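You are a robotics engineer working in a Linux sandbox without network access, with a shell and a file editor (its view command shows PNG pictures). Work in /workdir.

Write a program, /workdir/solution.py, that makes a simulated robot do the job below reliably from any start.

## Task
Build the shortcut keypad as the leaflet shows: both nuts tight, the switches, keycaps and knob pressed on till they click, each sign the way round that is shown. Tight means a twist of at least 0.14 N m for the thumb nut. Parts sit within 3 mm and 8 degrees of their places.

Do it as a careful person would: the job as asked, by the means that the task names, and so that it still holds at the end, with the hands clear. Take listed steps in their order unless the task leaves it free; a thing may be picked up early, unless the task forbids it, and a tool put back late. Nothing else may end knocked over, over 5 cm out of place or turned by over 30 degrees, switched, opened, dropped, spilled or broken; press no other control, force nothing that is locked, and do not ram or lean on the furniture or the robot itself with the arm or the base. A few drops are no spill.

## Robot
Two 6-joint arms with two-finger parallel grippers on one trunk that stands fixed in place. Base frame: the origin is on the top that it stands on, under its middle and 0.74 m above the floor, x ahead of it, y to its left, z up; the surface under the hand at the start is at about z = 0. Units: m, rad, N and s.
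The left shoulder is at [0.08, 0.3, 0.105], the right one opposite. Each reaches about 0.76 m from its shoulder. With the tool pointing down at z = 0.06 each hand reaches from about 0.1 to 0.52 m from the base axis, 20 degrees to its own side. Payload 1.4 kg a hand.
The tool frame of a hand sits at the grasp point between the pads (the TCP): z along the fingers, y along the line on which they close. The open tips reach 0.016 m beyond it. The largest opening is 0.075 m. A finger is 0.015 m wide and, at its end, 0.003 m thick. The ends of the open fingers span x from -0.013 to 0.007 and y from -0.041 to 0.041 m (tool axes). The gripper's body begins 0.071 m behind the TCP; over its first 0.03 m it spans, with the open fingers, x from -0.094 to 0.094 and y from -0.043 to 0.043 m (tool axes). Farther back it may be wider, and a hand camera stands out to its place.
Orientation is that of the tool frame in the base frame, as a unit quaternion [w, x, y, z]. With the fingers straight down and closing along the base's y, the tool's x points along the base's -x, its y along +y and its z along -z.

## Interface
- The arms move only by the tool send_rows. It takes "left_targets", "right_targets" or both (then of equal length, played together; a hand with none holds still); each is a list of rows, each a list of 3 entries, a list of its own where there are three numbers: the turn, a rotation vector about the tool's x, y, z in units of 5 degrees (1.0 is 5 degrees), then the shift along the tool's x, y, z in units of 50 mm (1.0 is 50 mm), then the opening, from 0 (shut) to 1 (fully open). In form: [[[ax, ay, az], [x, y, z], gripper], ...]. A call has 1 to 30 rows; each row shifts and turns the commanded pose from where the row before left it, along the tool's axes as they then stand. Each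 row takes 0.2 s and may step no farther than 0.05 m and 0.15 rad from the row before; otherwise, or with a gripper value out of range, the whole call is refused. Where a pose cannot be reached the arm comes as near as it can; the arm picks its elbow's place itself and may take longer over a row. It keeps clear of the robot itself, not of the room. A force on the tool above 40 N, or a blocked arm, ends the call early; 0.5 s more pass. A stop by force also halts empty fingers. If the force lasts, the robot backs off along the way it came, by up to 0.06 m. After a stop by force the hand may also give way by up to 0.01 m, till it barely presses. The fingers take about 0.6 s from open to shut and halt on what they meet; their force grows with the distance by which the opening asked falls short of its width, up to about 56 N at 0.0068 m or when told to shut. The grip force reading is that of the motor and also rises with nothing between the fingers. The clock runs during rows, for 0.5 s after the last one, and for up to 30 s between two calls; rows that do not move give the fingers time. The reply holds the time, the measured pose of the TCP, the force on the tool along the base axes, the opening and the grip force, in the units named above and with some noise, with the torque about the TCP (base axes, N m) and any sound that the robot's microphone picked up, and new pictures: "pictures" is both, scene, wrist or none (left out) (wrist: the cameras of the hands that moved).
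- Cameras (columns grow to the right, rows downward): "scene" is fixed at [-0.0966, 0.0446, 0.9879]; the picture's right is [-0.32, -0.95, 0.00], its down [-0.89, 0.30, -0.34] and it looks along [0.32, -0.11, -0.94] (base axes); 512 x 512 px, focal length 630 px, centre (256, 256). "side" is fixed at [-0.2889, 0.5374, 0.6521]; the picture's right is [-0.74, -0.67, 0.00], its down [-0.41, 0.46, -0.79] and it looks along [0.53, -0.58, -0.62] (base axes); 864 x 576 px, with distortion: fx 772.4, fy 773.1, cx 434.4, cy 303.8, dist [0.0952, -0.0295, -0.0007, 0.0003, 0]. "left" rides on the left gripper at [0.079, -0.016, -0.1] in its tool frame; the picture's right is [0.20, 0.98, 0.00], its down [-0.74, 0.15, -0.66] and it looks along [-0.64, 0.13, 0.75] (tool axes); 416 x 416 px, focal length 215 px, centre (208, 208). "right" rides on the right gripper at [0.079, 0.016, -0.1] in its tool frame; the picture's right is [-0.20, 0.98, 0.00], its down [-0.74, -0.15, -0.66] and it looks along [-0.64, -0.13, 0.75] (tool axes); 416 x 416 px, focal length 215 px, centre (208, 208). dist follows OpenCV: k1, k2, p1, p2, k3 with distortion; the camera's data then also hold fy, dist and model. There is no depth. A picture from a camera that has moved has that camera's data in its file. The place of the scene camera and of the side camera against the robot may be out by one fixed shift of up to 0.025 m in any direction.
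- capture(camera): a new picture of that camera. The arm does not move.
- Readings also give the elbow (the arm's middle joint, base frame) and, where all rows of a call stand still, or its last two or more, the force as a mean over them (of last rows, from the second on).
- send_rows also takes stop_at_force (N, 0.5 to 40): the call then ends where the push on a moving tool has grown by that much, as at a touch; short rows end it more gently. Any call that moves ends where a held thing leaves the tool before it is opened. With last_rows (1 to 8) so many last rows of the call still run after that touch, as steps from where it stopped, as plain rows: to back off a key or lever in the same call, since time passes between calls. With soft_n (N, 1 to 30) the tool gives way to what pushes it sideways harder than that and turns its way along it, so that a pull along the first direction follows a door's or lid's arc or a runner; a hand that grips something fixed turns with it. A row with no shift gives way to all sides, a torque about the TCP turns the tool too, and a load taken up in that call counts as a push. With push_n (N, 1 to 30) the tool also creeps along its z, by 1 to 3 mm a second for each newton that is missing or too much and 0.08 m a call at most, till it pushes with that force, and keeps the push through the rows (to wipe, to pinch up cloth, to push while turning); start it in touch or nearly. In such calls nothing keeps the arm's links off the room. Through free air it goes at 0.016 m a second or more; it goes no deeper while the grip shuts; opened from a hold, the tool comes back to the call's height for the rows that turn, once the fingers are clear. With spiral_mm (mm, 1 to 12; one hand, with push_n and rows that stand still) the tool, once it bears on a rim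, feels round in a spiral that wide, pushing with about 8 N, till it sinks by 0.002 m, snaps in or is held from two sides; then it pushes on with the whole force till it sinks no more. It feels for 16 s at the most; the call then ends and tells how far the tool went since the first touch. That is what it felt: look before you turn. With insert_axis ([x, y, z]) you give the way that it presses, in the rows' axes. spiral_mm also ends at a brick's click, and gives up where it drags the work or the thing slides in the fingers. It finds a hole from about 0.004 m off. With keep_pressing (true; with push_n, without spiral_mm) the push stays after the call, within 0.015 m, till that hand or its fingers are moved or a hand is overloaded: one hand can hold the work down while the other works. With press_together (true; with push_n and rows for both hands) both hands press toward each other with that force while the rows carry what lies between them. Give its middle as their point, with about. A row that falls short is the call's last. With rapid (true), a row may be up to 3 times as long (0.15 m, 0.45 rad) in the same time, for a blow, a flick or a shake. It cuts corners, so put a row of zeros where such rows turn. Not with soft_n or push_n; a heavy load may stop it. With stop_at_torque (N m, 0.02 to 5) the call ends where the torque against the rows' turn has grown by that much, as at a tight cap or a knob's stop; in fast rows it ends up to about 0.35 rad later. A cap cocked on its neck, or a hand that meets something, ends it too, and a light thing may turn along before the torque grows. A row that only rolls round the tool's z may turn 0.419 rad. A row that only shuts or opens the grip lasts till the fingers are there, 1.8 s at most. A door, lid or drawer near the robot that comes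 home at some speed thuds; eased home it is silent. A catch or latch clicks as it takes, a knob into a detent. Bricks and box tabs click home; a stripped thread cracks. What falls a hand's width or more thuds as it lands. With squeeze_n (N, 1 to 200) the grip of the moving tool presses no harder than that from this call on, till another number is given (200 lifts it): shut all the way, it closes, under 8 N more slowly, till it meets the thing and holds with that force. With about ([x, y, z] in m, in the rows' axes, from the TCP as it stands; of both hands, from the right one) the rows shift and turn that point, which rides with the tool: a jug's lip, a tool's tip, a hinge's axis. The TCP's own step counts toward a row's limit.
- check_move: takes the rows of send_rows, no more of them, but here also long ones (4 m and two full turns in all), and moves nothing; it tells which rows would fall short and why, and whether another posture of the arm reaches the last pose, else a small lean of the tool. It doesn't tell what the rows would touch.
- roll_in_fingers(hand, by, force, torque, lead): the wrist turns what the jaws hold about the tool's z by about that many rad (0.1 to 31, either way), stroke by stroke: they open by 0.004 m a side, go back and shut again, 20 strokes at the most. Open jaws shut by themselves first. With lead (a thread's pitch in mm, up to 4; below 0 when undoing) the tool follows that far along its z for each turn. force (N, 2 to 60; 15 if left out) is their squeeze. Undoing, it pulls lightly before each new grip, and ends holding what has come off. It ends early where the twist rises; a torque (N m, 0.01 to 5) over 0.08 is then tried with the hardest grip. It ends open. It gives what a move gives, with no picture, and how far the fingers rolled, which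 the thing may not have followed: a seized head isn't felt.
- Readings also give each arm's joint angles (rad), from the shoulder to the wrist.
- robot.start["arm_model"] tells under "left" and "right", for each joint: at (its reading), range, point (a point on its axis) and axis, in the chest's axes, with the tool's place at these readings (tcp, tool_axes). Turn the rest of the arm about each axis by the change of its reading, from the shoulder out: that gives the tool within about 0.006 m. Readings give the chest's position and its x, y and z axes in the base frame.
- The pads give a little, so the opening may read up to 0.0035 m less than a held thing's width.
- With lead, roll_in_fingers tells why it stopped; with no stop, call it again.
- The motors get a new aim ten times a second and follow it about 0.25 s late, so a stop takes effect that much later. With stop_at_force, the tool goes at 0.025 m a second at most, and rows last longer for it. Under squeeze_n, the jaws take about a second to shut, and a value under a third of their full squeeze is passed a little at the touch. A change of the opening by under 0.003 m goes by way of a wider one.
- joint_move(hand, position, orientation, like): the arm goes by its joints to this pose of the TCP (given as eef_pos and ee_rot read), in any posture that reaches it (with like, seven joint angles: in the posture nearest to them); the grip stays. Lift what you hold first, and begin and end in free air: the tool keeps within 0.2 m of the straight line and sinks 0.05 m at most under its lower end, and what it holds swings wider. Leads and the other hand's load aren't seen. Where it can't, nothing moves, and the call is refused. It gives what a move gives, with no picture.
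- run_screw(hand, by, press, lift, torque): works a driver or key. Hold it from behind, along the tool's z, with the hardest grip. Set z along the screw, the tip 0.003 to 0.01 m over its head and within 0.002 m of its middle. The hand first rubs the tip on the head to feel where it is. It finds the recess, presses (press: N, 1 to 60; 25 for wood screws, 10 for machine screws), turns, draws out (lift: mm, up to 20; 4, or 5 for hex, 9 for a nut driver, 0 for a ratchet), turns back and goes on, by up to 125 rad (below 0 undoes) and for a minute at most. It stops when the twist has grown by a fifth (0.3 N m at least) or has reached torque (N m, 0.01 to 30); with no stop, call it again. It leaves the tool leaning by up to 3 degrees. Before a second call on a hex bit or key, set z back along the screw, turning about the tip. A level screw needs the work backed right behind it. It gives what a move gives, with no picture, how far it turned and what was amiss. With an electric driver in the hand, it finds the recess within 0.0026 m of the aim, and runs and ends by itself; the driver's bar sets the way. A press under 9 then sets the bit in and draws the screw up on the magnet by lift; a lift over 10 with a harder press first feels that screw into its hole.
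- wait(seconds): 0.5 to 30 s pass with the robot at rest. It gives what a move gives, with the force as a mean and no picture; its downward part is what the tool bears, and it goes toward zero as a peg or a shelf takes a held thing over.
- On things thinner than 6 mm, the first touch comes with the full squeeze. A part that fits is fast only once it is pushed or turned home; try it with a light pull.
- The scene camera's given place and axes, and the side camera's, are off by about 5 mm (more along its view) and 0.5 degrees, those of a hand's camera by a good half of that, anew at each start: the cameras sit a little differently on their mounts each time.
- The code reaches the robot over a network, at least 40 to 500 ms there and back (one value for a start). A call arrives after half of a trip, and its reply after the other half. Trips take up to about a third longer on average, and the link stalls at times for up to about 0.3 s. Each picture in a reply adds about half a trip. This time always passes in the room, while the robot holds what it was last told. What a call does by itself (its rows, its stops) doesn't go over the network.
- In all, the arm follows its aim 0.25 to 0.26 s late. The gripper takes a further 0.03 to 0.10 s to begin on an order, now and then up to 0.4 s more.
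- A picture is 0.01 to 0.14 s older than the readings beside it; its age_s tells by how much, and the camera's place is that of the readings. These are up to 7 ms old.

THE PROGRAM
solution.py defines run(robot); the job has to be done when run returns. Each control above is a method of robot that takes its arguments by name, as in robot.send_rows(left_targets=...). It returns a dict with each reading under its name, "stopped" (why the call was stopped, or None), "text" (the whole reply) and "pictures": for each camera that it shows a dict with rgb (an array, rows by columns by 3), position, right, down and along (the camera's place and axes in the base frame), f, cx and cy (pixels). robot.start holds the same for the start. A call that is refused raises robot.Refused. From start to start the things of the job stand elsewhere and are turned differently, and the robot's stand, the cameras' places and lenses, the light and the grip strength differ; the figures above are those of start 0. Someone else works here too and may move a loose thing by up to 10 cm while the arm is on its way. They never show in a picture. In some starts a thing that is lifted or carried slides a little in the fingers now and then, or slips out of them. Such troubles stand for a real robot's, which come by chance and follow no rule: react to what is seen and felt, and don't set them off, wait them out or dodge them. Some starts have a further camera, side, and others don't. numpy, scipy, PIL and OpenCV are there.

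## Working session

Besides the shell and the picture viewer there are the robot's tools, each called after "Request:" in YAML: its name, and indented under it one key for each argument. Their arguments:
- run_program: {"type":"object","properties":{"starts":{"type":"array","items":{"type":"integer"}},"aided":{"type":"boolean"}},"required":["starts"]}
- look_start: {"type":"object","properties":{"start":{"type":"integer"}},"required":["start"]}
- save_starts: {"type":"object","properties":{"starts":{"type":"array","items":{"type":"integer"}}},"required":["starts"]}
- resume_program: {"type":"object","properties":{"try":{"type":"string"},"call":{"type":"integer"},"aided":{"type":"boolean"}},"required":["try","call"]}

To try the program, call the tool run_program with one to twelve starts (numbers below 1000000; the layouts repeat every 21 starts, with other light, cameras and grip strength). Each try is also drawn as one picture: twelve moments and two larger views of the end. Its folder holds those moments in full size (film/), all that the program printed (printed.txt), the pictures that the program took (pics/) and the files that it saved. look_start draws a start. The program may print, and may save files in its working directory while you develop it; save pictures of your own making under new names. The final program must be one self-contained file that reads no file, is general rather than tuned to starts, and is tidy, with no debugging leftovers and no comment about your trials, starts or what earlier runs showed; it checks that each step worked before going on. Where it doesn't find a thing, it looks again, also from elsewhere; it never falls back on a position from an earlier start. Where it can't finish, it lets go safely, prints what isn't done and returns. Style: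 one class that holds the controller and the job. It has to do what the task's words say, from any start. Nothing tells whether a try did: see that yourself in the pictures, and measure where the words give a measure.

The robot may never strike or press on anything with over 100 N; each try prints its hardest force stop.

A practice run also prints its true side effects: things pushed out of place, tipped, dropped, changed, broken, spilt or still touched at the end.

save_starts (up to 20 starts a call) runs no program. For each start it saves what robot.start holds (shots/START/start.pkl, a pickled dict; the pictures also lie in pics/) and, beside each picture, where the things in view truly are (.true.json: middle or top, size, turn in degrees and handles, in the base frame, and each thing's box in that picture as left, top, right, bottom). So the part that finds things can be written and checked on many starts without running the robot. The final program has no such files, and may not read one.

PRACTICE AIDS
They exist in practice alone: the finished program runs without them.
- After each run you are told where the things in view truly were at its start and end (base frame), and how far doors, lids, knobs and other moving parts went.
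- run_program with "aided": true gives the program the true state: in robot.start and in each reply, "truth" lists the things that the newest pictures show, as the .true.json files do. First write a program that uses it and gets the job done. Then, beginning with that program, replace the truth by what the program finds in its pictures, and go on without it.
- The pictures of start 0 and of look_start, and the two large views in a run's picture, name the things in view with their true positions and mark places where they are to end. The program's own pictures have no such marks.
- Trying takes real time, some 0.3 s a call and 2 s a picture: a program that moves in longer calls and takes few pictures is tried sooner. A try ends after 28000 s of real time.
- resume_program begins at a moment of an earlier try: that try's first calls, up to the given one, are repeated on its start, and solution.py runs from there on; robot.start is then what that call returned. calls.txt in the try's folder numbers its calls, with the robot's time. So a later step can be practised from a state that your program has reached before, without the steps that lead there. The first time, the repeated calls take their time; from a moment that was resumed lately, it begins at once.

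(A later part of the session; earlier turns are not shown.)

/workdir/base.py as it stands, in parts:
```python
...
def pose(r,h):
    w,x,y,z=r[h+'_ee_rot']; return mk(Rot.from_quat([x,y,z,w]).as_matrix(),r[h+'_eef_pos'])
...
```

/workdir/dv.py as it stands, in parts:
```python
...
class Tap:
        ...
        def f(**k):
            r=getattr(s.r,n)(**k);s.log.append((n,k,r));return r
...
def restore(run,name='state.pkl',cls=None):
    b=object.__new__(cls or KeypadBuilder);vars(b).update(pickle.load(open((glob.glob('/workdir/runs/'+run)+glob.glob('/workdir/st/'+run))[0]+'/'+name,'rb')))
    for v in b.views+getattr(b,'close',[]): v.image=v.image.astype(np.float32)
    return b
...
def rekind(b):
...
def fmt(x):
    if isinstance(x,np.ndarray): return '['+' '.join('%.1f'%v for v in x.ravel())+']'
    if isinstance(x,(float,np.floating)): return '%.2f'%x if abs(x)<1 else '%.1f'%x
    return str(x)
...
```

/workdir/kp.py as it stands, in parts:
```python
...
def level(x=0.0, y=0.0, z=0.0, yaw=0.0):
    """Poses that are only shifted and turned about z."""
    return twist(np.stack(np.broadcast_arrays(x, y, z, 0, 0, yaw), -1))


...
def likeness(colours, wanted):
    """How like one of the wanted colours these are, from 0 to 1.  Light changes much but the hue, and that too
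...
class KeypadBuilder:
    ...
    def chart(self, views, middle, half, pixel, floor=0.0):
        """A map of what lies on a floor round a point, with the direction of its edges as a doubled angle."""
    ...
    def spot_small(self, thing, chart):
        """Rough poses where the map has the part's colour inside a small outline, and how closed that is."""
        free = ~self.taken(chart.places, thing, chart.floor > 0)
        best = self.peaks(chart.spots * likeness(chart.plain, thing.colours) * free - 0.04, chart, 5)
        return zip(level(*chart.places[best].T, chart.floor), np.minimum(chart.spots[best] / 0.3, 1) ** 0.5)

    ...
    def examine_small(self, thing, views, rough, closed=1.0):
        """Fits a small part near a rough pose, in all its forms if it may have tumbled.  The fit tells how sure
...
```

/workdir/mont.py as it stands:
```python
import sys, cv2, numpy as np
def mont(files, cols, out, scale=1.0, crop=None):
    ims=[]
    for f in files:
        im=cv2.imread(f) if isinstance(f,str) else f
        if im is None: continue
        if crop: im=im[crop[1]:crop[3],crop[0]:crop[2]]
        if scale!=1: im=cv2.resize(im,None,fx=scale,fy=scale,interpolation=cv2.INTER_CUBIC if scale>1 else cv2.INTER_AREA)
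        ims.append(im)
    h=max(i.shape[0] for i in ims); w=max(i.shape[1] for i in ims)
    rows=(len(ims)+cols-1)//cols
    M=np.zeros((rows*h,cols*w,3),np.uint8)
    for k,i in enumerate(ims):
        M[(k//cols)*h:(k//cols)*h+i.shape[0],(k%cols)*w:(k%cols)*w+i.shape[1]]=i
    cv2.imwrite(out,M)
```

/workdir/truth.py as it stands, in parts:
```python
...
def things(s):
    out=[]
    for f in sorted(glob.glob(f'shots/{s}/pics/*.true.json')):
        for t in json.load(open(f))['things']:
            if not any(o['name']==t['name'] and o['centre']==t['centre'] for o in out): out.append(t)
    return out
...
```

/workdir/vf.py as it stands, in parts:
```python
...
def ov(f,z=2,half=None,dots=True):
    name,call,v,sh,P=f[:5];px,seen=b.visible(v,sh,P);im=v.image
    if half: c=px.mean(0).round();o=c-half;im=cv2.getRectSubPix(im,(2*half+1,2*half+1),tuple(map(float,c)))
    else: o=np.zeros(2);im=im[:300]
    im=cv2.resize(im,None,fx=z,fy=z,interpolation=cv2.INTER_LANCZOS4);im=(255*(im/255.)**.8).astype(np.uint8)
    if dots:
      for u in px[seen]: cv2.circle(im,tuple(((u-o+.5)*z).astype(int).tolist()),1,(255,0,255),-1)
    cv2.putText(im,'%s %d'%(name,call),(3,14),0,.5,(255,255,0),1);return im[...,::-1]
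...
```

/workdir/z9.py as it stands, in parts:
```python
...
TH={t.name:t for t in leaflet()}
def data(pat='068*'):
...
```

```bash
cd /workdir; sed -n 300,560p src/60_handle.py
```

```text
        if kind.long:
            return self.thread(arm, heading(aim))
        if 'snap' not in self.sounds:
            self.bear(arm, level(*self.held(arm)[:2, 3], kind.seat, heading(aim)), kind.force)
        sunk = kind.entry - self.held(arm)[2, 3] - GIVE * kind.force
        return 'snap' in self.sounds or (sunk > 4 * MM and kind is not CAP)

    def thread(self, arm, yaw):
        """Lowers a long part that has found one stud, and swings it from side to side till the other end has
        found its own; gives whether both ends have gone down over their studs."""
        kind, lead = arm.load.kind, level(arm.load.kind.lead)

        def lower(height, force):
            pose = level(*(self.held(arm) @ lead)[:2, 3], height, yaw) @ inv(lead)
            self.watch_load(self.bear(arm, pose, force, look=True))
            ends = carry(self.held(arm), np.outer(STUDS, [MM, 0, 0]))
            self.note('ends', ends.ravel() / MM)
            return ends[:, 2].max() < height + 5 * MM, np.ptp(ends[:, 1]) < 12 * MM

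        for swing in (0.03, 0.045, 0.06, 0):
            down, straight = lower(kind.entry - 10 * MM, 1)
            if down:
                return straight and all(lower(kind.seat, kind.force))
            if swing:
                spin = np.linalg.solve(self.jacobian(arm, arm.link, arm.hold @ lead), [0, 0, 0, 0, 0, swing])
                self.send(arm, arm.aim + np.outer(np.sin(np.linspace(0, 4 * np.pi, 29)), spin), free=False)
        return False

    @staticmethod
    def likeliest(misses, sight, bias):
        """The likeliest spot for a part's hole that misses have not ruled out.  Pictures leave most doubt along
        the camera's line of sight, and a bias along it."""
        spots = grid(span(4.5, 0.25), span(4.5, 0.25)).T
        chance = (1 + ((spots[:, 0] - bias) / 3) ** 2 + (spots[:, 1] / 2) ** 2) ** -3
        spots = spots @ turn([0, 0, -sight])[:2, :2] * MM
        for spot, weight in misses:
            chance *= 1 - weight * np.exp(-0.5 * (norm(spots - spot, axis=1) / (0.7 * MM)) ** 2)
        return spots[chance.argmax()]

    def ease_grip(self, arm):
        """Holds a keycap so lightly that it can settle on its switch without levering that out."""
        self.grip(arm, 0, squeeze_n=LIGHT)

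    def mount(self, thing, slot, arm):
        """Brings the held part over its place and offers it, a little aside each time, till it goes in."""
        kind, lookout = thing.kind, at_height(slot, LOOKOUT) @ inv(arm.hold)
        if kind.long:
            self.watch_load(self.travel(arm, self.above(arm, self.base.pose @ lookout)[0], look=True), trusted=True)
        else:
            self.visit_keypad(arm, lookout)
        if kind is CAP:
            self.ease_grip(arm)
        self.sounds, misses = [], []
        for way in np.tile(DIAGONALS, (4 if kind.long else 2, 1)):
            spot = self.likeliest(misses, heading(lookout), kind is BOARD)
            aim = level(*spot) @ slot
            if self.slide_in(arm, aim, way) if kind is SWITCH else self.slip_on(arm, aim):
                break
            misses += [(spot, 0.35), (((self.held(arm) - slot) @ level(kind.lead))[:2, 3], 0.85)]
            self.send(arm, [arm.motor], free=False)
            clear = level(*self.held(arm)[:2, 3], kind.entry + 8 * MM, heading(slot))
            self.watch_load(self.move(arm, self.base.pose @ clear @ inv(arm.hold), look=True, pace=0.3))
        else:
            raise Mishap('the %s does not go in' % thing.name)
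        if kind is not CAP:
            self.send(arm, [arm.motor], free=False)
        self.note('eased', untwist(inv(slot) @ self.held(arm)) / np.repeat([MM, DEG], 3), 'tool', lookout[:2, :2].T @ ((self.held(arm) - slot) @ level(kind.lead))[:2, 3] / MM, self.sounds)
        self.release(arm, (22 if kind in (SWITCH, CAP, KNOB) else 10) * MM)
        thing.slot, thing.pose = slot, self.base.pose @ slot
        self.withdraw(arm)
        self.note('left', self.sounds)

    def press_home(self, thing):
        """Presses on a part of the keypad with the fingertips; gives whether it stood as high as it should."""
        spots = level(thing.x, 0, thing.kind.seat + thing.kind.top, np.arange(0, 360, 15) * DEG)
        tools, verdicts = self.base.pose @ spots @ inv(TIPS), {}
        options = [(cost + (arm is not self.busy) + 3 * abs(spot[1, 0]), arm, spot, tool) for arm in self.arms
                   for cost, spot, tool in zip(self.effort(arm, thing, tools, -thing.kind.width), spots, tools)]
        for cost, arm, spot, tool in sorted(options, key=lambda option: option[0]):
            if cost < np.inf and self.in_reach(arm, tool, verdicts, 3 * MM):
                break
        else:
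            raise Stuck('no hand can press on the %s' % thing.name)
        clicks = self.clicks
        if not self.touch(arm, spot):
            return False
        for force in (13, 19):
            if self.clicks == clicks:
                self.press(arm, self.tool(arm), force)
        self.send(arm, [arm.motor], free=False)
        self.withdraw(arm)
        self.note('pressed', thing.name, self.clicks, self.sounds)
        return True

    def unlatched(self):
        """How many parts on the keypad have not clicked, or have sprung out again."""
        return max(sum(thing.slot is not None for thing in self.things[5:]) - self.clicks, 0)

    def make_fast(self):
        """Presses on the parts of the keypad, the newest first, till all have clicked.  Switches spring out where
        the nuts clamp the plate off its middle, so the nuts are eased while the switches set it right."""
        parts = [thing for thing in reversed(self.things[5:]) if thing.slot is not None]
        parts.sort(key=lambda thing: thing.done)
        caps, sprung = [thing for thing in parts if thing.kind is CAP], self.sprung
        self.note('make_fast', self.unlatched(), sprung)
        for nut in self.nuts:
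            if nut.done and sprung > bool(caps):
                self.loosen(nut)
        bare = [thing for thing in parts if thing in caps or all(thing.x != cap.x for cap in caps)]
        for thing in bare[:1] + (bare if sprung else []) + bare[:1]:
            if not self.press_home(thing):
                break
            if self.unlatched() and sprung and thing in caps:
                return self.take_off(thing)
            if not self.unlatched() or self.sprung > sprung:
                return
        thing.slot, thing.done, thing.upset = None, False, True
        raise Mishap('the %s does not sit in its place' % thing.name)

    def grip_cap(self, cap):
        """Grips a keycap where it sits on the keypad; gives the arm."""
        plan = self.plan(cap)
        arm = plan.arm
        if not self.touch(arm, level(cap.x, 0, CAP.seat + CAP.top, heading(cap.slot @ plan.grasp @ TIPS))):
            raise Mishap('the %s is not felt in its place' % cap.name)
        self.move(arm, backed(self.tool(arm), 8 * MM), pace=0.3)
        self.grip(arm, CAP.width + OPENING)
        self.move(arm, cap.pose @ plan.grasp, pace=0.3)
        self.trim(arm, cap.pose @ plan.grasp, MM, MM)
        self.grip(arm, 0, squeeze_n=FIRM)
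        arm.hold = self.settled(inv(self.tool(arm)) @ cap.pose, plan.hold, CAP)
        return arm

    def take_off(self, cap):
        """Pulls a keycap off a switch that has come loose beneath it, as that will not click through the cap.  A
        slight twist wedges the switch in the plate meanwhile."""
        arm = self.grip_cap(cap)
        for yaw in np.array([8, -8, 7, -7, 9, -9]) * DEG:
            self.sounds = []
            for pose in level(0, 0, np.array([0, 6, 4]) * MM, np.array([yaw, yaw, 0])):
                self.move(arm, cap.pose @ pose @ inv(arm.hold), pace=0.3, free=False)
                self.note('pull', yaw / DEG, untwist(inv(cap.slot) @ self.held(arm))[[2, 5]] / [MM, DEG], self.reply[arm.name + '_ft_torque'][2], self.sounds)
            if self.sounds[-1:] == ['pop']:
                arm.load, cap.slot, cap.done = cap, None, False
                next(thing for thing in self.things[5:] if thing.x == cap.x).done = False
                return self.put_aside(arm)
            self.bear(arm, cap.slot, SWITCH.force)
        raise Mishap('the %s does not come off its loose switch' % cap.name)

    # ------------------------------------------------------------------ the nuts

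    def stroke_poses(self, nut, height, yaws):
        return self.base.pose @ level(nut.x, 0, height, yaws) @ inv(TIPS)

    def stroke_range(self, nut):
        """The arm with the longest run of turns, clockwise from above, in which it can work on a nut."""
        yaws, options = -np.arange(72) * 5 * DEG, []
        tools = self.stroke_poses(nut, 0.028, yaws)
        for arm in self.arms:
            joints, efforts = self.solve(arm, tools)[0], self.effort(arm, nut, tools, OPENING)
            for count, start in itertools.product((35, 28, 21, 14), range(0, 72, 2)):
                window = (start + np.arange(count)) % 72
                if abs(np.diff(joints[window, 5])).max() < 1:
                    cost = efforts[window].max() + 150 / count + (arm is not self.busy)
                    options.append((cost, arm, joints[window[::3]], yaws[start] + yaws[:count]))
        for cost, arm, path, window in sorted(options, key=lambda option: option[0]):
            self.make_way(arm)
            path = np.vstack([np.linspace(arm.aim, self.hub(path[0]), 4)[1:], path])
            if cost < np.inf and self.allowed(arm, path):
                self.note('window', arm.name, len(window), cost)
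                return arm, window
        raise Stuck('no hand can turn the %s' % nut.name)

    def sweep(self, arm, nut, height, yaws, **options):
        """Turns the hand about a nut."""
        joints = self.solve(arm, self.stroke_poses(nut, height, yaws))[0]
        ahead = np.tanh(np.gradient(joints, axis=0) / 0.01) * (SLIDE + BACKLASH)
        self.send(arm, (joints + ahead)[1:], **options)

    def turn_to(self, arm, nut, height, yaws, yaw, **options):
        """Turns the hand about a nut as fast as it goes; gives how far it has turned clockwise."""
        start = self.stroke_angle(arm, yaws)
        self.sweep(arm, nut, height, np.linspace(start, yaw, int(abs(yaw - start) / (22 * DEG)) + 2), rapid=True, **options)
        return start - self.stroke_angle(arm, yaws)

    def stroke_angle(self, arm, yaws):
        return yaws.mean() + wrap(heading(inv(self.base.pose) @ self.tool(arm) @ DOWN) - yaws.mean())

    def draw_tight(self, arm, nut, yaws):
        """Turns a nut on in small steps with a firm grip; gives whether the twist has reached its mark."""
        start, twists = min(yaws.mean() + 45 * DEG, yaws[0]), [0]
        self.turn_to(arm, nut, 0.030, yaws, start)
        self.grip(arm, 0, squeeze_n=FIRM)
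        for yaw in np.arange(start, max(start - 100 * DEG, yaws[-1]) + 5 * DEG, -5 * DEG):
            self.sweep(arm, nut, 0.028, yaw - np.array([0, 2.5, 5]) * DEG, free=False)
            twists.append(self.reply[arm.name + '_ft_torque'][2])
            if np.mean(twists[-2:]) > TIGHT:
                break
        self.note('draw', np.array(twists) * 100, arm.gap / MM)
        self.release(arm, 12 * MM)
        return np.mean(twists[-2:]) > TIGHT

    def reach_round(self, nut):
        """Brings open fingers round a nut on its stud; gives the arm and the turns in which it can work."""
        arm, yaws = self.stroke_range(nut)
        if not self.touch(arm, level(nut.x, 0, nut.slot[2, 3] + NUT.top, yaws.mean())):
            nut.slot = nut.slot if nut.turned else None
            raise Mishap('the %s is not on its stud' % nut.name)
        over = self.stroke_poses(nut, 0.049, yaws.mean())
        self.move(arm, over, pace=0.3)
        self.grip(arm, NUT.width + 12 * MM)
        self.trim(arm, over, 1.5 * MM, 4 * MM)
        self.move(arm, self.stroke_poses(nut, 0.032, yaws.mean()), pace=0.5)
        return arm, yaws

    def tighten(self, nut):
        """Runs a nut down its stud stroke by stroke, and then draws it tight."""
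        arm, yaws = self.reach_round(nut)
        limit = nut.turned + 10
        while nut.turned < limit:
            height = max(0.032 - nut.turned * 0.5 * MM, 0.029)
            self.turn_to(arm, nut, height, yaws, yaws[0])
            self.grip(arm, 0, squeeze_n=10)
            if arm.gap < NUT.width - 5 * MM:
                nut.slot = nut.slot if nut.turned else None
                raise Mishap('the %s is not on its stud' % nut.name)
            nut.turned += self.turn_to(arm, nut, height, yaws, yaws[-1], free=False, stop_at_torque=0.1) / (2 * np.pi)
            stopped = self.reply['stopped']
            self.note('stroke', nut.turned, arm.gap / MM, self.reply[arm.name + '_ft_torque'][2] * 100, bool(stopped))
            self.release(arm, 12 * MM)
            if (stopped or nut.turned > 6.5) and self.draw_tight(arm, nut, yaws):
                nut.slot, nut.done = at_height(nut.slot, PLATE.seat + PLATE.top), True
                return self.withdraw(arm)
        raise Stuck('the %s does not get tight' % nut.name)

    def loosen(self, nut):
        """Turns a nut back till it is clear of the plate, slowly at first and with the hardest grip."""
        eased = 0
        for _ in range(6):
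            arm, yaws = self.reach_round(nut)
            start, nut.done = max(yaws.mean() - 45 * DEG, yaws[-1]), False
            self.turn_to(arm, nut, 0.030, yaws, start)
            self.trim(arm, self.stroke_poses(nut, 0.029, start), 1.2 * MM, 2 * MM)
            self.grip(arm, 0, squeeze_n=200)
            self.sweep(arm, nut, 0.029, start + np.arange(0, 41, 4) * DEG, free=False, stop_at_torque=1)
            if not self.reply['stopped']:
                self.turn_to(arm, nut, 0.029, yaws, yaws[0], free=False, stop_at_torque=1)
            if not self.reply['stopped'] and arm.gap > NUT.width - 5 * MM:
                eased += yaws[0] - start
            self.note('loosen', eased / DEG, arm.gap / MM, self.reply['stopped'])
            self.release(arm, 12 * MM)
            self.withdraw(arm)
            if eased > 110 * DEG:
                return
        raise Stuck('the %s does not come loose' % nut.name)
```

```bash
cd /workdir; cat exp067.py; echo ------; cat exp068.py; echo -----; cat dv.py; echo ----; cat z9.py; echo; cat z8.py; cat ed.py
```

```text
import sys,os;sys.path.insert(0,'/workdir')
from dv import *
class Exp(Dev):
    limit=1700
def run(robot): session(robot,Exp)
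------
import sys,os;sys.path.insert(0,'/workdir')
from dv import *
START=int(os.getcwd().split('start')[-1]) if 'start' in os.getcwd() else 0
class Got(Exception): pass
class Exp(Dev):
    limit=900;data=[]
    def feel_keypad(s,*a): pass
    def true(s,thing):
        key=thing.name.replace('first ','').replace('second ','').split()[0]
        T=[t for t in s.seen if key in t['name']]
        return min(T,key=lambda t:norm(np.array(t['centre'])-thing.pose[:3,3])) if T and thing.pose is not None else None
    def make_view(s,arm):
        s.seen=s.reply.get('truth') or [];v=super().make_view(arm);v.truth=s.seen;return v
    def keep(s,what,thing,views):
        s.data.append((what,s.calls(),thing.name,thing.pose,[Record(**{**vars(pack(v)),'arm':Record(name=v.arm.name,lens=v.arm.lens)}) for v in views]));pickle.dump(s.data,open('data.pkl','wb'))
    def confirm(s,thing,views):
        if thing.upset: s.keep('confirm',thing,views)
        return super().confirm(thing,views)
    def find(s,thing,views,chart):
        if thing.upset and not chart.floor and len(views)<9: s.keep('find',thing,views)
        if thing.upset and len(views)>9: raise Stuck('not found near')
        return super().find(thing,views,chart)
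    def mount(s,thing,slot,arm):
        t=s.true(thing);s.note('GOT',thing.name,t and t['tilt'],t and round(wrap(heading(thing.pose)-t['yaw']*DEG)/DEG));s.put_aside(arm);raise Got
    def attempt(s,thing,until):
        upset=False
        for _ in range(9):
            try:
                s.recover(thing) if upset else s.bring(thing);upset=False
                if until(): return
            except Mishap as m: s.note('MISHAP',str(m)[:100]);upset=True
        raise Stuck('too many')
    def build(s):
        s.note('checkpoint','board');rng=np.random.default_rng(START)
        for n,i in enumerate([5+START%5,3+START%2,15,10+START%5,5+(START+2)%5,4-START%2]):
            thing=s.things[i];s.note('checkpoint',thing.name)
            try:
                if thing.pose is None: s.locate(thing)
                if n<4:
                    old=thing.forms;k=tumbled(thing.kind,0,*thing.kind.edges);k.turns=thing.kind.turns;thing.forms=[Record(kind=k,shape=thing.shape)];thing.kind=k
                    if not k.turns: thing.pose=level(*thing.pose[:3,3])
                    s.rolled=False
                    try: s.attempt(thing,lambda:s.rolled)
                    finally: thing.forms=old;vars(thing).update(vars(old[0]))
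                else:
                    for _ in range(4):
                        plan=s.plan(thing)
                        if s.pick(thing,plan): break
                    else: raise Stuck('no pick')
                    arm=plan.arm;spot=s.easiest(arm,thing,s.free_spots(thing),arm.hold)
                    s.travel(arm,s.above(arm,spot@inv(arm.hold)@twist([0,0,0,0,.4,0]),.05)[0]);s.let_fall(arm);s.release(arm)
                s.note('TIPPED',thing.name);thing.upset=True;thing.tried=[];s.locate(thing)
                s.attempt(thing,lambda:False)
            except Got: pass
            except (Stuck,Mishap) as e:
                s.note('LOST',thing.name,e)
                try: s.stand_clear()
                except (Stuck,Mishap): pass
    def set_down(s,thing,goal,arm):
        super().set_down(thing,goal,arm);s.rolled=True
class Reach(Dev):
    def work(s):
        for a in s.arms: s.glide(a,PARK);s.grip(a,.033)
        out=[]
        for p in (.058,-.214),(.1,-.225),(.02,-.22),(.13,-.25):
            d,t,y=grid(np.arange(0,360,30),[15,30,45,60],np.arange(0,360,30))*DEG
            R=turn(np.c_[-np.sin(d)*t,np.cos(d)*t,0*t]);tools=frame(R,[*p,.003])@level(yaw=y)@inv(TIPS)
            for a in s.arms:
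                a.limits[2,0]=.4
                ok=s.solve(a,tools,.02)[1]
                for i in np.flatnonzero(ok):
                    n=s.calls();r=s.in_reach(a,tools[i],{},2*MM);out.append((p,a.name,d[i]/DEG,t[i]/DEG,y[i]/DEG,r,s.robot.log[-1][2]['text'][:200] if s.calls()>n else ''))
            pickle.dump(out,open('reach.pkl','wb'))
def run(robot): session(robot,Reach if START==230 else Exp)
-----
import os
for k in('OMP_NUM_THREADS','OPENBLAS_NUM_THREADS'): os.environ[k]='1'
import sys,pickle,glob,time; sys.path.insert(0,'/workdir')
from kp import *
import kp
cv2.setNumThreads(1)
np.set_printoptions(suppress=True,linewidth=220,precision=1)
class Tap:
    """logs every call"""
    def __init__(s,r): s.r=r;s.start=r.start;s.Refused=r.Refused;s.log=[('start',{},r.start)]
    def __getattr__(s,n):
        def f(**k):
            r=getattr(s.r,n)(**k);s.log.append((n,k,r));return r
        return f
def pack(v): return Record(**{**vars(v),'image':v.image.astype(np.uint8)})
def save(b,name='state.pkl',**extra):
    d={k:v for k,v in vars(b).items() if k not in('robot','reply','views')};d['views']=[pack(v) for v in b.views];d.update(extra);pickle.dump(d,open(name,'wb'))
def restore(run,name='state.pkl',cls=None):
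    b=object.__new__(cls or KeypadBuilder);vars(b).update(pickle.load(open((glob.glob('/workdir/runs/'+run)+glob.glob('/workdir/st/'+run))[0]+'/'+name,'rb')))
    for v in b.views+getattr(b,'close',[]): v.image=v.image.astype(np.float32)
    return b
KINDS=dict(base=BASE,board=BOARD,plate=PLATE,nut=NUT,switch=SWITCH,keycap=CAP,knob=KNOB)
def rekind(b):
    new=leaflet()
    for n in new:
        t=[t for t in b.things if t.name==n.name][0];k=[f.kind for f in t.forms].index(t.kind) if hasattr(t,'forms') else 0
        vars(n).update({a:v for a,v in vars(t).items() if a in('pose','slot','done','upset','turned','tried')},**vars(n.forms[min(k,len(n.forms)-1)]))
    for a in b.arms:
        if a.load: a.load=[n for n in new if n.name==a.load.name][0]
    b.things=new;b.base,b.board,b.plate=new[:3];b.nuts=new[3:5]
    for k,v in dict(rear=level(.6),clicks=0,table=((.26,0),(.32,.7))).items(): vars(b).setdefault(k,v)
    return b
def fmt(x):
    if isinstance(x,np.ndarray): return '['+' '.join('%.1f'%v for v in x.ravel())+']'
    if isinstance(x,(float,np.floating)): return '%.2f'%x if abs(x)<1 else '%.1f'%x
    return str(x)
class Dev(KeypadBuilder):
    """logs notes to log.txt, fits to fits.pkl, checkpoints to cp_N.pkl"""
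    calls0=0;stop=None;cur='';limit=1700
    def calls(s): return s.calls0+len(s.robot.log)-1
    def note(s,*w):
        if w[0]=='short?' and not w[1]: return
        if w[0]=='checkpoint':
            pickle.dump({**{k:v for k,v in vars(s).items() if k not in('robot','reply','views','fits')},'views':[Record(**{**vars(v),'image':None,'free':None}) for v in s.views],'calls0':s.calls()},open('cp_%s.pkl'%w[1].replace(' ','_'),'wb'))
            if not s.calls0 and w[1]=='board': save(s)
        k=[i for i,x in enumerate(w) if hasattr(x,'camera')]
        if k:
            v=w[k[0]];s.fits=getattr(s,'fits',[]);w,rest=w[:k[0]]+('#%d'%len(s.fits),),w[k[0]+1:]
            s.fits.append((w[0],s.calls(),Record(**{**vars(pack(v)),'arm':Record(name=v.arm.name,lens=v.arm.lens)}),*[np.array(x,np.float32) for x in rest],s.reply.get('truth')))
        if w[0]=='checkpoint': s.cur=w[1]
        if w[0] in('ends','located','confirm','load','sunk','eased','MISHAP','gap','left','aligned'):
            key=s.cur.replace('first ','').replace('second ','').split()[0];me=[t for t in s.things if t.name==s.cur]
            T=[t for t in s.reply.get('truth') or [] if key in t['name']]
            if T and me and me[0].pose is not None:
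                a=s.busy;p=(s.tool(a)[:3,3] if a else me[0].pose[:3,3]);t=min(T,key=lambda t:norm(np.array(t['centre'])-p))
                w=w+('| z%d-%d t%d'%(t['foot_top_z'][0]*1e3,t['foot_top_z'][1]*1e3,t['tilt']),)+((np.array(t['centre'][:2])*1e3,) if w[0]=='MISHAP' else ())
        if s.calls()>s.limit: raise KeyboardInterrupt
        open('log.txt','a').write('%d %.0fs '%(s.calls(),s.reply['clock'])+' '.join(map(fmt,w))+'\n')
        if w[0]=='checkpoint' and w[1]==s.stop: raise KeyboardInterrupt
def session(robot,cls=Dev,resume=None,stop=None,job=None):
    import traceback
    r=Tap(robot)
    if resume:
        b=object.__new__(cls);vars(b).update(pickle.load(open(glob.glob('/workdir/runs/'+resume[0])[0]+'/cp_%s.pkl'%resume[1],'rb')));rekind(b);b.robot=r;b.reply=robot.start
    else: b=cls(r)
    b.stop=stop
    try: (job or cls.work)(b)
    except KeyboardInterrupt: pass
    except Exception as e: open('log.txt','a').write(traceback.format_exc());print('EXC',repr(e)[:200])
    finally:
        pickle.dump(getattr(b,'fits',[]),open('fits.pkl','wb'));pickle.dump([(n,k,{a:c for a,c in x.items() if a!='pictures'}) for n,k,x in r.log],open('log.pkl','wb'));print('cpu %.0f'%time.process_time())
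----
from dv import *
from vf import ov
from mont import mont
TH={t.name:t for t in leaflet()}
def data(pat='068*'):
  D=[]
  for run in sorted(glob.glob('runs/%s/data.pkl'%pat)):
    for what,call,name,pose,views in pickle.load(open(run,'rb')):
        key=name.replace('first ','').replace('second ','').split()[0]
        T=[t for v in views for t in v.truth if key in t['name']]
        if not T: continue
        t=min(T,key=lambda t:norm(np.array(t['centre'])-pose[:3,3]))
        D.append(Record(run=run[14:17],what=what,call=call,name=name,pose=pose,views=views,t=t,tilt=t['tilt']))
  return D
if __name__=='__main__':
  D=[d for d in data() if d.what=='confirm' and d.tilt>20];seen=set();ims=[]
  for d in D:
    k=d.run,d.name,d.tilt
    if k in seen or len(d.views)<3 or not re.search(sys.argv[1],d.name): continue
    seen.add(k);ims+=[ov((d.run,d.tilt,v,TH[d.name].shape,d.pose),4,28,False) for v in d.views]
  mont(ims,6,'view/a.png')

import glob,sys,re
for run in sorted(glob.glob('runs/'+sys.argv[1])):
    try: L=open(run+'/log.txt').read().split('\n')
    except Exception: continue
    print('\n'+run[5:],end=' ')
    for l in L:
        w=l.split()
        if len(w)<3: continue
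        t=re.search(r' t(\d+)',l);t=t[1] if t else '?'
        if w[2]=='checkpoint' and w[3]!='board': print('\n  ',' '.join(w[3:]),end=': ')
        if w[2]=='descend': print('d'+w[3],end=' ')
        if w[2]=='felt': print('f%.0f'%float(w[3]),end=' ')
        if w[2] in('located','confirm'):
            m=re.search(r' ([\d.]+) \[.*\] (\d)',l);print('%s%s/%s(%s)'%(w[2][0],m[2],t,m[1][2:]),end=' ')
        if w[2]=='TIPPED': print('|',end=' ')
        if w[2]=='gap': print('g',end=' ')
        if w[2] in('MISHAP','LOST'): print('[%s %s]'%(w[0],' '.join(w[3:]).split('|')[0][:50]),end=' ')
        if w[2]=='GOT': print('GOT',*w[-2:],end=' ')
def sub(f,a,b):
    f='/workdir/src/'+f;s=open(f).read(); assert s.count(a)==1,(f,s.count(a),a); open(f,'w').write(s.replace(a,b))
def method(f,name,new):
    """replace a method (with its decorator) by new text"""
    import re
    f='/workdir/src/'+f;s=open(f).read();m=re.search(r'(    @staticmethod\n)?    def %s\(.*?\n(?=\n    (def |@|# ---)|\n\ndef |\Z)'%name,s,re.S);assert m,name
    open(f,'w').write(s[:m.start()]+(new.strip('\n')+'\n' if new else '')+s[m.end()+(not new):])
```

```bash
cd /workdir; cat z12.py; cat vf.py | head -40; cat > z13.py <<'E'
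from z9 import *
D=[d for d in data() if d.what=='find']
print(len(D))
B={}
for d in D:
    if d.run not in B: B[d.run]=rekind(restore('068_start'+d.run))
    b=B[d.run];thing=[t for t in b.things if t.name==d.name][0]
    for v in d.views: v.image=v.image.astype(np.float32)
    keep=[(t,t.pose) for t in b.things[3:]]
    for t in b.things[3:]: t.pose=None
    thing.vague=True;thing.tried=[];vars(thing).update(vars(thing.forms[0]))
    ch=b.chart(d.views,d.pose[:2,3],.15,1.5*MM)
    c=np.array(d.t['centre'])
    spots=list(b.spot_small(thing,ch))
    fits=[b.examine_small(thing,d.views,*s) for s in spots]
    i=np.unravel_index(norm(ch.places-c[:2],axis=2).argmin(),ch.spots.shape)
    sl=tuple(slice(max(k-3,0),k+4) for k in i)
    print(d.run,d.call,d.name,'tilt',d.tilt,'at',fmt(c*1e3),'spot %.2f like %.2f'%(ch.spots[sl].max(),likeness(ch.plain,thing.colours)[sl].max()),[('%.0f'%(norm(s[0][:2,3]-c[:2])*1e3),'%.2f'%s[1],'%.2f'%f.sure) for s,f in zip(spots,fits)],flush=True)
    for t,p in keep: t.pose=p
E
time python z13.py
```

```text
from z10 import *
b.note=lambda *w:setattr(b,'last',w[1]);ims=[]
old=[Record(run=d[0][-3:],name=d[1],tilt=d[5],views=[d[6]],pose=d[7]) for d in pickle.load(open('forms.pkl','rb')) if d[5]>70]
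for d in old: d.views[0].image=np.float32(d.views[0].image)
for d in sorted(D,key=lambda d:(d.name.split()[-1],d.tilt))+old:
    t=TH[d.name];t.pose=at_height(d.pose,0);b.tell_form(t,d.views);j=[f.kind for f in t.forms].index(t.kind);n=1+('cap' in d.name)
    print(d.run,d.name[-6:],'%3d'%d.tilt,len(d.views),j,'r%.2f'%(b.last[n:].max()/b.last[:n].max()),fmt(b.last) if d.tilt else '','%.2f'%b.examine_small(t,d.views[-1:],t.pose).sure)
    if d.tilt and d.tilt<180: ims+=[ov((d.run,d.tilt,Record(**{**vars(d.views[-1]),'image':d.views[-1].image.astype(np.uint8)}),t.shape,t.pose),3,24)]
mont(ims,10,'view/a.png')
# vf.py run idxs cols zoom [half] : overlays of logged fits
from dv import *
from mont import mont
b=object.__new__(KeypadBuilder)
def ov(f,z=2,half=None,dots=True):
    name,call,v,sh,P=f[:5];px,seen=b.visible(v,sh,P);im=v.image
    if half: c=px.mean(0).round();o=c-half;im=cv2.getRectSubPix(im,(2*half+1,2*half+1),tuple(map(float,c)))
    else: o=np.zeros(2);im=im[:300]
    im=cv2.resize(im,None,fx=z,fy=z,interpolation=cv2.INTER_LANCZOS4);im=(255*(im/255.)**.8).astype(np.uint8)
    if dots:
      for u in px[seen]: cv2.circle(im,tuple(((u-o+.5)*z).astype(int).tolist()),1,(255,0,255),-1)
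    cv2.putText(im,'%s %d'%(name,call),(3,14),0,.5,(255,255,0),1);return im[...,::-1]
def fits(run): return pickle.load(open(glob.glob('runs/'+run)[0]+'/fits.pkl','rb'))
if __name__=='__main__':
    ims=[]
    for item in sys.argv[1].split('+'):
        run,idx=item.split(':');F=fits(run);ims+=[ov(F[i],float(sys.argv[3]),int(sys.argv[4]) if len(sys.argv)>4 else None) for i in map(int,idx.split(','))]
    mont(ims,int(sys.argv[2]),'view/a.png')
46
211 96 blue switch tilt 90 at [268.0 -81.0 8.0] spot -0.12 like 0.34 [('13', '0.85', '0.33'), ('67', '1.00', '0.16')]
211 201 second nut tilt 90 at [312.0 111.0 10.0] spot -0.08 like 0.26 [('148', '1.00', '0.47'), ('134', '1.00', '0.31'), ('18', '1.00', '0.32'), ('135', '1.00', '0.19')]
211 318 knob tilt 0 at [232.0 -139.0 9.0] spot 0.07 like 1.00 [('11', '1.00', '0.42'), ('74', '0.63', '0.15')]
211 379 orange keycap tilt 0 at [266.0 62.0 6.0] spot -0.09 like 0.20 [('17', '1.00', '0.51'), ('73', '1.00', '0.29'), ('82', '1.00', '0.22'), ('116', '1.00', '0.09')]
211 437 green switch tilt 143 at [337.0 122.0 7.0] spot -0.11 like 0.41 []
211 526 first nut tilt 180 at [293.0 146.0 7.0] spot -0.07 like 0.26 [('64', '1.00', '0.48'), ('20', '1.00', '0.44'), ('131', '0.98', '0.18'), ('93', '1.00', '0.13')]
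220 96 yellow switch tilt 78 at [335.0 -4.0 8.0] spot 0.22 like 0.86 [('3', '0.86', '0.33'), ('106', '1.00', '0.12')]
220 147 yellow switch tilt 78 at [335.0 -4.0 8.0] spot 0.20 like 0.86 [('3', '0.81', '0.31'), ('106', '1.00', '0.13')]
220 253 first nut tilt 0 at [224.0 -133.0 7.0] spot 0.49 like 1.00 [('3', '1.00', '0.44'), ('104', '1.00', '0.39'), ('180', '1.00', '0.33'), ('110', '0.75', '0.15'), ('67', '1.00', '0.11')]
220 314 knob tilt 0 at [242.0 -146.0 9.0] spot 0.38 like 1.00 [('3', '1.00', '0.40'), ('65', '0.59', '0.15'), ('64', '1.00', '0.09'), ('195', '0.42', '0.11'), ('88', '0.50', '0.07')]
220 402 teal keycap tilt 101 at [156.0 -2.0 9.0] spot 0.30 like 1.00 [('1', '0.99', '0.51'), ('152', '1.00', '0.16')]
220 542 red switch tilt 90 at [72.0 2.0 8.0] spot 0.26 like 0.99 [('2', '0.70', '0.24'), ('225', '1.00', '0.09')]
220 615 red switch tilt 90 at [344.0 -64.0 8.0] spot 0.21 like 0.98 [('4', '0.84', '0.32'), ('86', '1.00', '0.14'), ('72', '1.00', '0.09'), ('165', '0.61', '0.09')]
220 731 second nut tilt 0 at [380.0 -114.0 7.0] spot 0.51 like 0.99 [('4', '1.00', '0.48'), ('128', '1.00', '0.33'), ('113', '0.81', '0.15'), ('104', '1.00', '0.11'), ('126', '0.72', '0.12')]
223 98 green switch tilt 78 at [315.0 156.0 8.0] spot 0.30 like 0.98 [('3', '1.00', '0.37')]
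223 228 second nut tilt 0 at [241.0 -158.0 7.0] spot 0.53 like 1.00 [('3', '1.00', '0.52'), ('139', '1.00', '0.13'), ('92', '1.00', '0.11')]
223 345 knob tilt 0 at [225.0 -139.0 9.0] spot 0.35 like 1.00 [('2', '1.00', '0.48'), ('136', '1.00', '0.07'), ('112', '0.46', '0.08')]
223 417 pink keycap tilt 0 at [239.0 58.0 6.0] spot 0.47 like 0.98 [('3', '1.00', '0.50')]
223 477 yellow switch tilt 90 at [359.0 172.0 8.0] spot 0.29 like 0.86 [('40', '1.00', '0.31'), ('4', '0.99', '0.38')]
223 575 first nut tilt 180 at [230.0 154.0 7.0] spot 0.51 like 1.00 [('2', '1.00', '0.49'), ('154', '1.00', '0.33'), ('122', '0.95', '0.19')]
224 98 brown switch tilt 78 at [346.0 -147.0 8.0] spot 0.03 like 0.83 [('10', '0.91', '0.37'), ('95', '1.00', '0.06')]
224 224 brown switch tilt 78 at [204.0 65.0 8.0] spot 0.15 like 0.99 [('7', '0.78', '0.35'), ('144', '0.63', '0.01'), ('169', '0.38', '0.09'), ('147', '1.00', '0.09')]
224 257 first nut tilt 0 at [168.0 122.0 7.0] spot 0.43 like 0.98 [('81', '1.00', '0.45'), ('8', '1.00', '0.43'), ('87', '1.00', '0.35'), ('67', '0.83', '0.11')]
224 321 knob tilt 90 at [307.0 -167.0 11.0] spot 0.14 like 0.90 [('13', '0.86', '0.36'), ('151', '1.00', '0.09')]
224 350 knob tilt 90 at [307.0 -167.0 11.0] spot 0.13 like 0.90 [('14', '0.96', '0.39'), ('151', '1.00', '0.08')]
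224 496 blue switch tilt 0 at [71.0 -9.0 8.0] spot 0.31 like 1.00 [('7', '1.00', '0.50'), ('24', '1.00', '0.07')]
224 584 second nut tilt 180 at [111.0 60.0 7.0] spot 0.39 like 0.97 [('107', '1.00', '0.47'), ('8', '1.00', '0.45'), ('168', '1.00', '0.37'), ('87', '0.85', '0.11')]
226 94 blue switch tilt 78 at [342.0 -135.0 8.0] spot 0.20 like 0.99 [('10', '0.96', '0.38'), ('149', '1.00', '0.11')]
226 201 first nut tilt 0 at [164.0 123.0 7.0] spot 0.45 like 0.99 [('4', '1.00', '0.46'), ('91', '1.00', '0.20')]
226 258 knob tilt 0 at [341.0 125.0 9.0] spot 0.27 like 0.87 [('5', '0.94', '0.37')]
226 323 orange keycap tilt 0 at [164.0 117.0 6.0] spot 0.47 like 1.00 [('4', '1.00', '0.49'), ('71', '1.00', '0.26'), ('96', '1.00', '0.19'), ('135', '1.00', '0.07')]
226 381 green switch tilt 122 at [370.0 162.0 8.0] spot 0.17 like 0.78 [('5', '0.68', '0.26'), ('51', '0.91', '0.08')]
226 440 second nut tilt 180 at [107.0 -21.0 7.0] spot 0.49 like 1.00 [('5', '1.00', '0.43'), ('150', '1.00', '0.10'), ('74', '1.00', '0.04')]
227 95 red switch tilt 90 at [278.0 182.0 8.0] spot 0.31 like 0.98 [('7', '1.00', '0.38'), ('92', '1.00', '0.20')]
227 214 second nut tilt 0 at [283.0 180.0 7.0] spot 0.48 like 1.00 [('6', '1.00', '0.52'), ('73', '1.00', '0.42'), ('102', '1.00', '0.20'), ('197', '0.39', '0.12'), ('131', '0.44', '0.07')]
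227 248 second nut tilt 0 at [280.0 182.0 7.0] spot 0.51 like 1.00 [('6', '1.00', '0.51'), ('73', '1.00', '0.44'), ('101', '1.00', '0.20'), ('187', '0.54', '0.08'), ('197', '0.43', '0.14')]
227 285 second nut tilt 0 at [289.0 177.0 7.0] spot 0.45 like 1.00 [('8', '1.00', '0.51'), ('69', '1.00', '0.45'), ('111', '1.00', '0.19'), ('201', '0.58', '0.18'), ('185', '0.64', '0.09')]
227 346 knob tilt 90 at [232.0 -174.0 11.0] spot 0.22 like 1.00 [('5', '0.86', '0.31'), ('109', '1.00', '0.07')]
227 444 purple keycap tilt 0 at [379.0 -170.0 6.0] spot 0.35 like 0.99 [('7', '1.00', '0.46'), ('180', '1.00', '0.13'), ('137', '1.00', '0.05')]
227 503 brown switch tilt 0 at [48.0 181.0 8.0] spot -0.09 like 0.76 [('300', '1.00', '0.10'), ('305', '0.53', '0.04'), ('269', '0.42', '0.09'), ('229', '1.00', '0.08')]
227 592 first nut tilt 180 at [132.0 69.0 7.0] spot 0.50 like 1.00 [('5', '1.00', '0.46'), ('187', '1.00', '0.41'), ('39', '1.00', '0.30'), ('145', '0.95', '0.20')]
228 98 green switch tilt 90 at [256.0 -150.0 8.0] spot 0.30 like 1.00 [('3', '1.00', '0.39'), ('133', '1.00', '0.07'), ('95', '0.97', '0.07')]
228 221 first nut tilt 0 at [304.0 177.0 7.0] spot 0.52 like 1.00 [('5', '1.00', '0.41'), ('192', '0.78', '0.14'), ('176', '0.50', '0.20')]
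228 282 knob tilt 85 at [370.0 -167.0 11.0] spot 0.21 like 1.00 [('7', '0.84', '0.33'), ('87', '1.00', '0.07')]
228 436 yellow switch tilt 90 at [7.0 -19.0 8.0] spot -0.18 like 0.22 [('167', '0.76', '0.06')]
228 552 second nut tilt 180 at [101.0 134.0 7.0] spot 0.40 like 0.99 [('4', '1.00', '0.44'), ('183', '0.94', '0.37'), ('97', '0.78', '0.14')]
real	1m8.337s
user	1m3.109s
sys	0m5.018s
```

```bash
cd /workdir; cat > z14.py <<'E'
from z9 import *
D=[d for d in data() if d.what=='find' and (d.run,d.call) in [('211',437),('227',503),('228',436)]]
ims=[]
for d in D:
    b=rekind(restore('068_start'+d.run));c=np.array(d.t['centre'])
    for v in d.views:
        ims.append(ov((d.run,d.call,v,TH[d.name].shape,level(*c[:2])),3,40,False))
        v.image=v.image.astype(np.float32)
    ch=b.chart(d.views,d.pose[:2,3],.15,1.5*MM);ims.append(cv2.resize(ch.image[...,::-1],(243,243)))
    print(d.run,d.pose[:2,3],c)
mont(ims,6,'view/a.png')
E
python z14.py
```

```text
211 [0.4 0.1] [0.3 0.1 0. ]
227 [0.2 0.2] [0.  0.2 0. ]
228 [ 0.2 -0. ] [ 0. -0.  0.]
```

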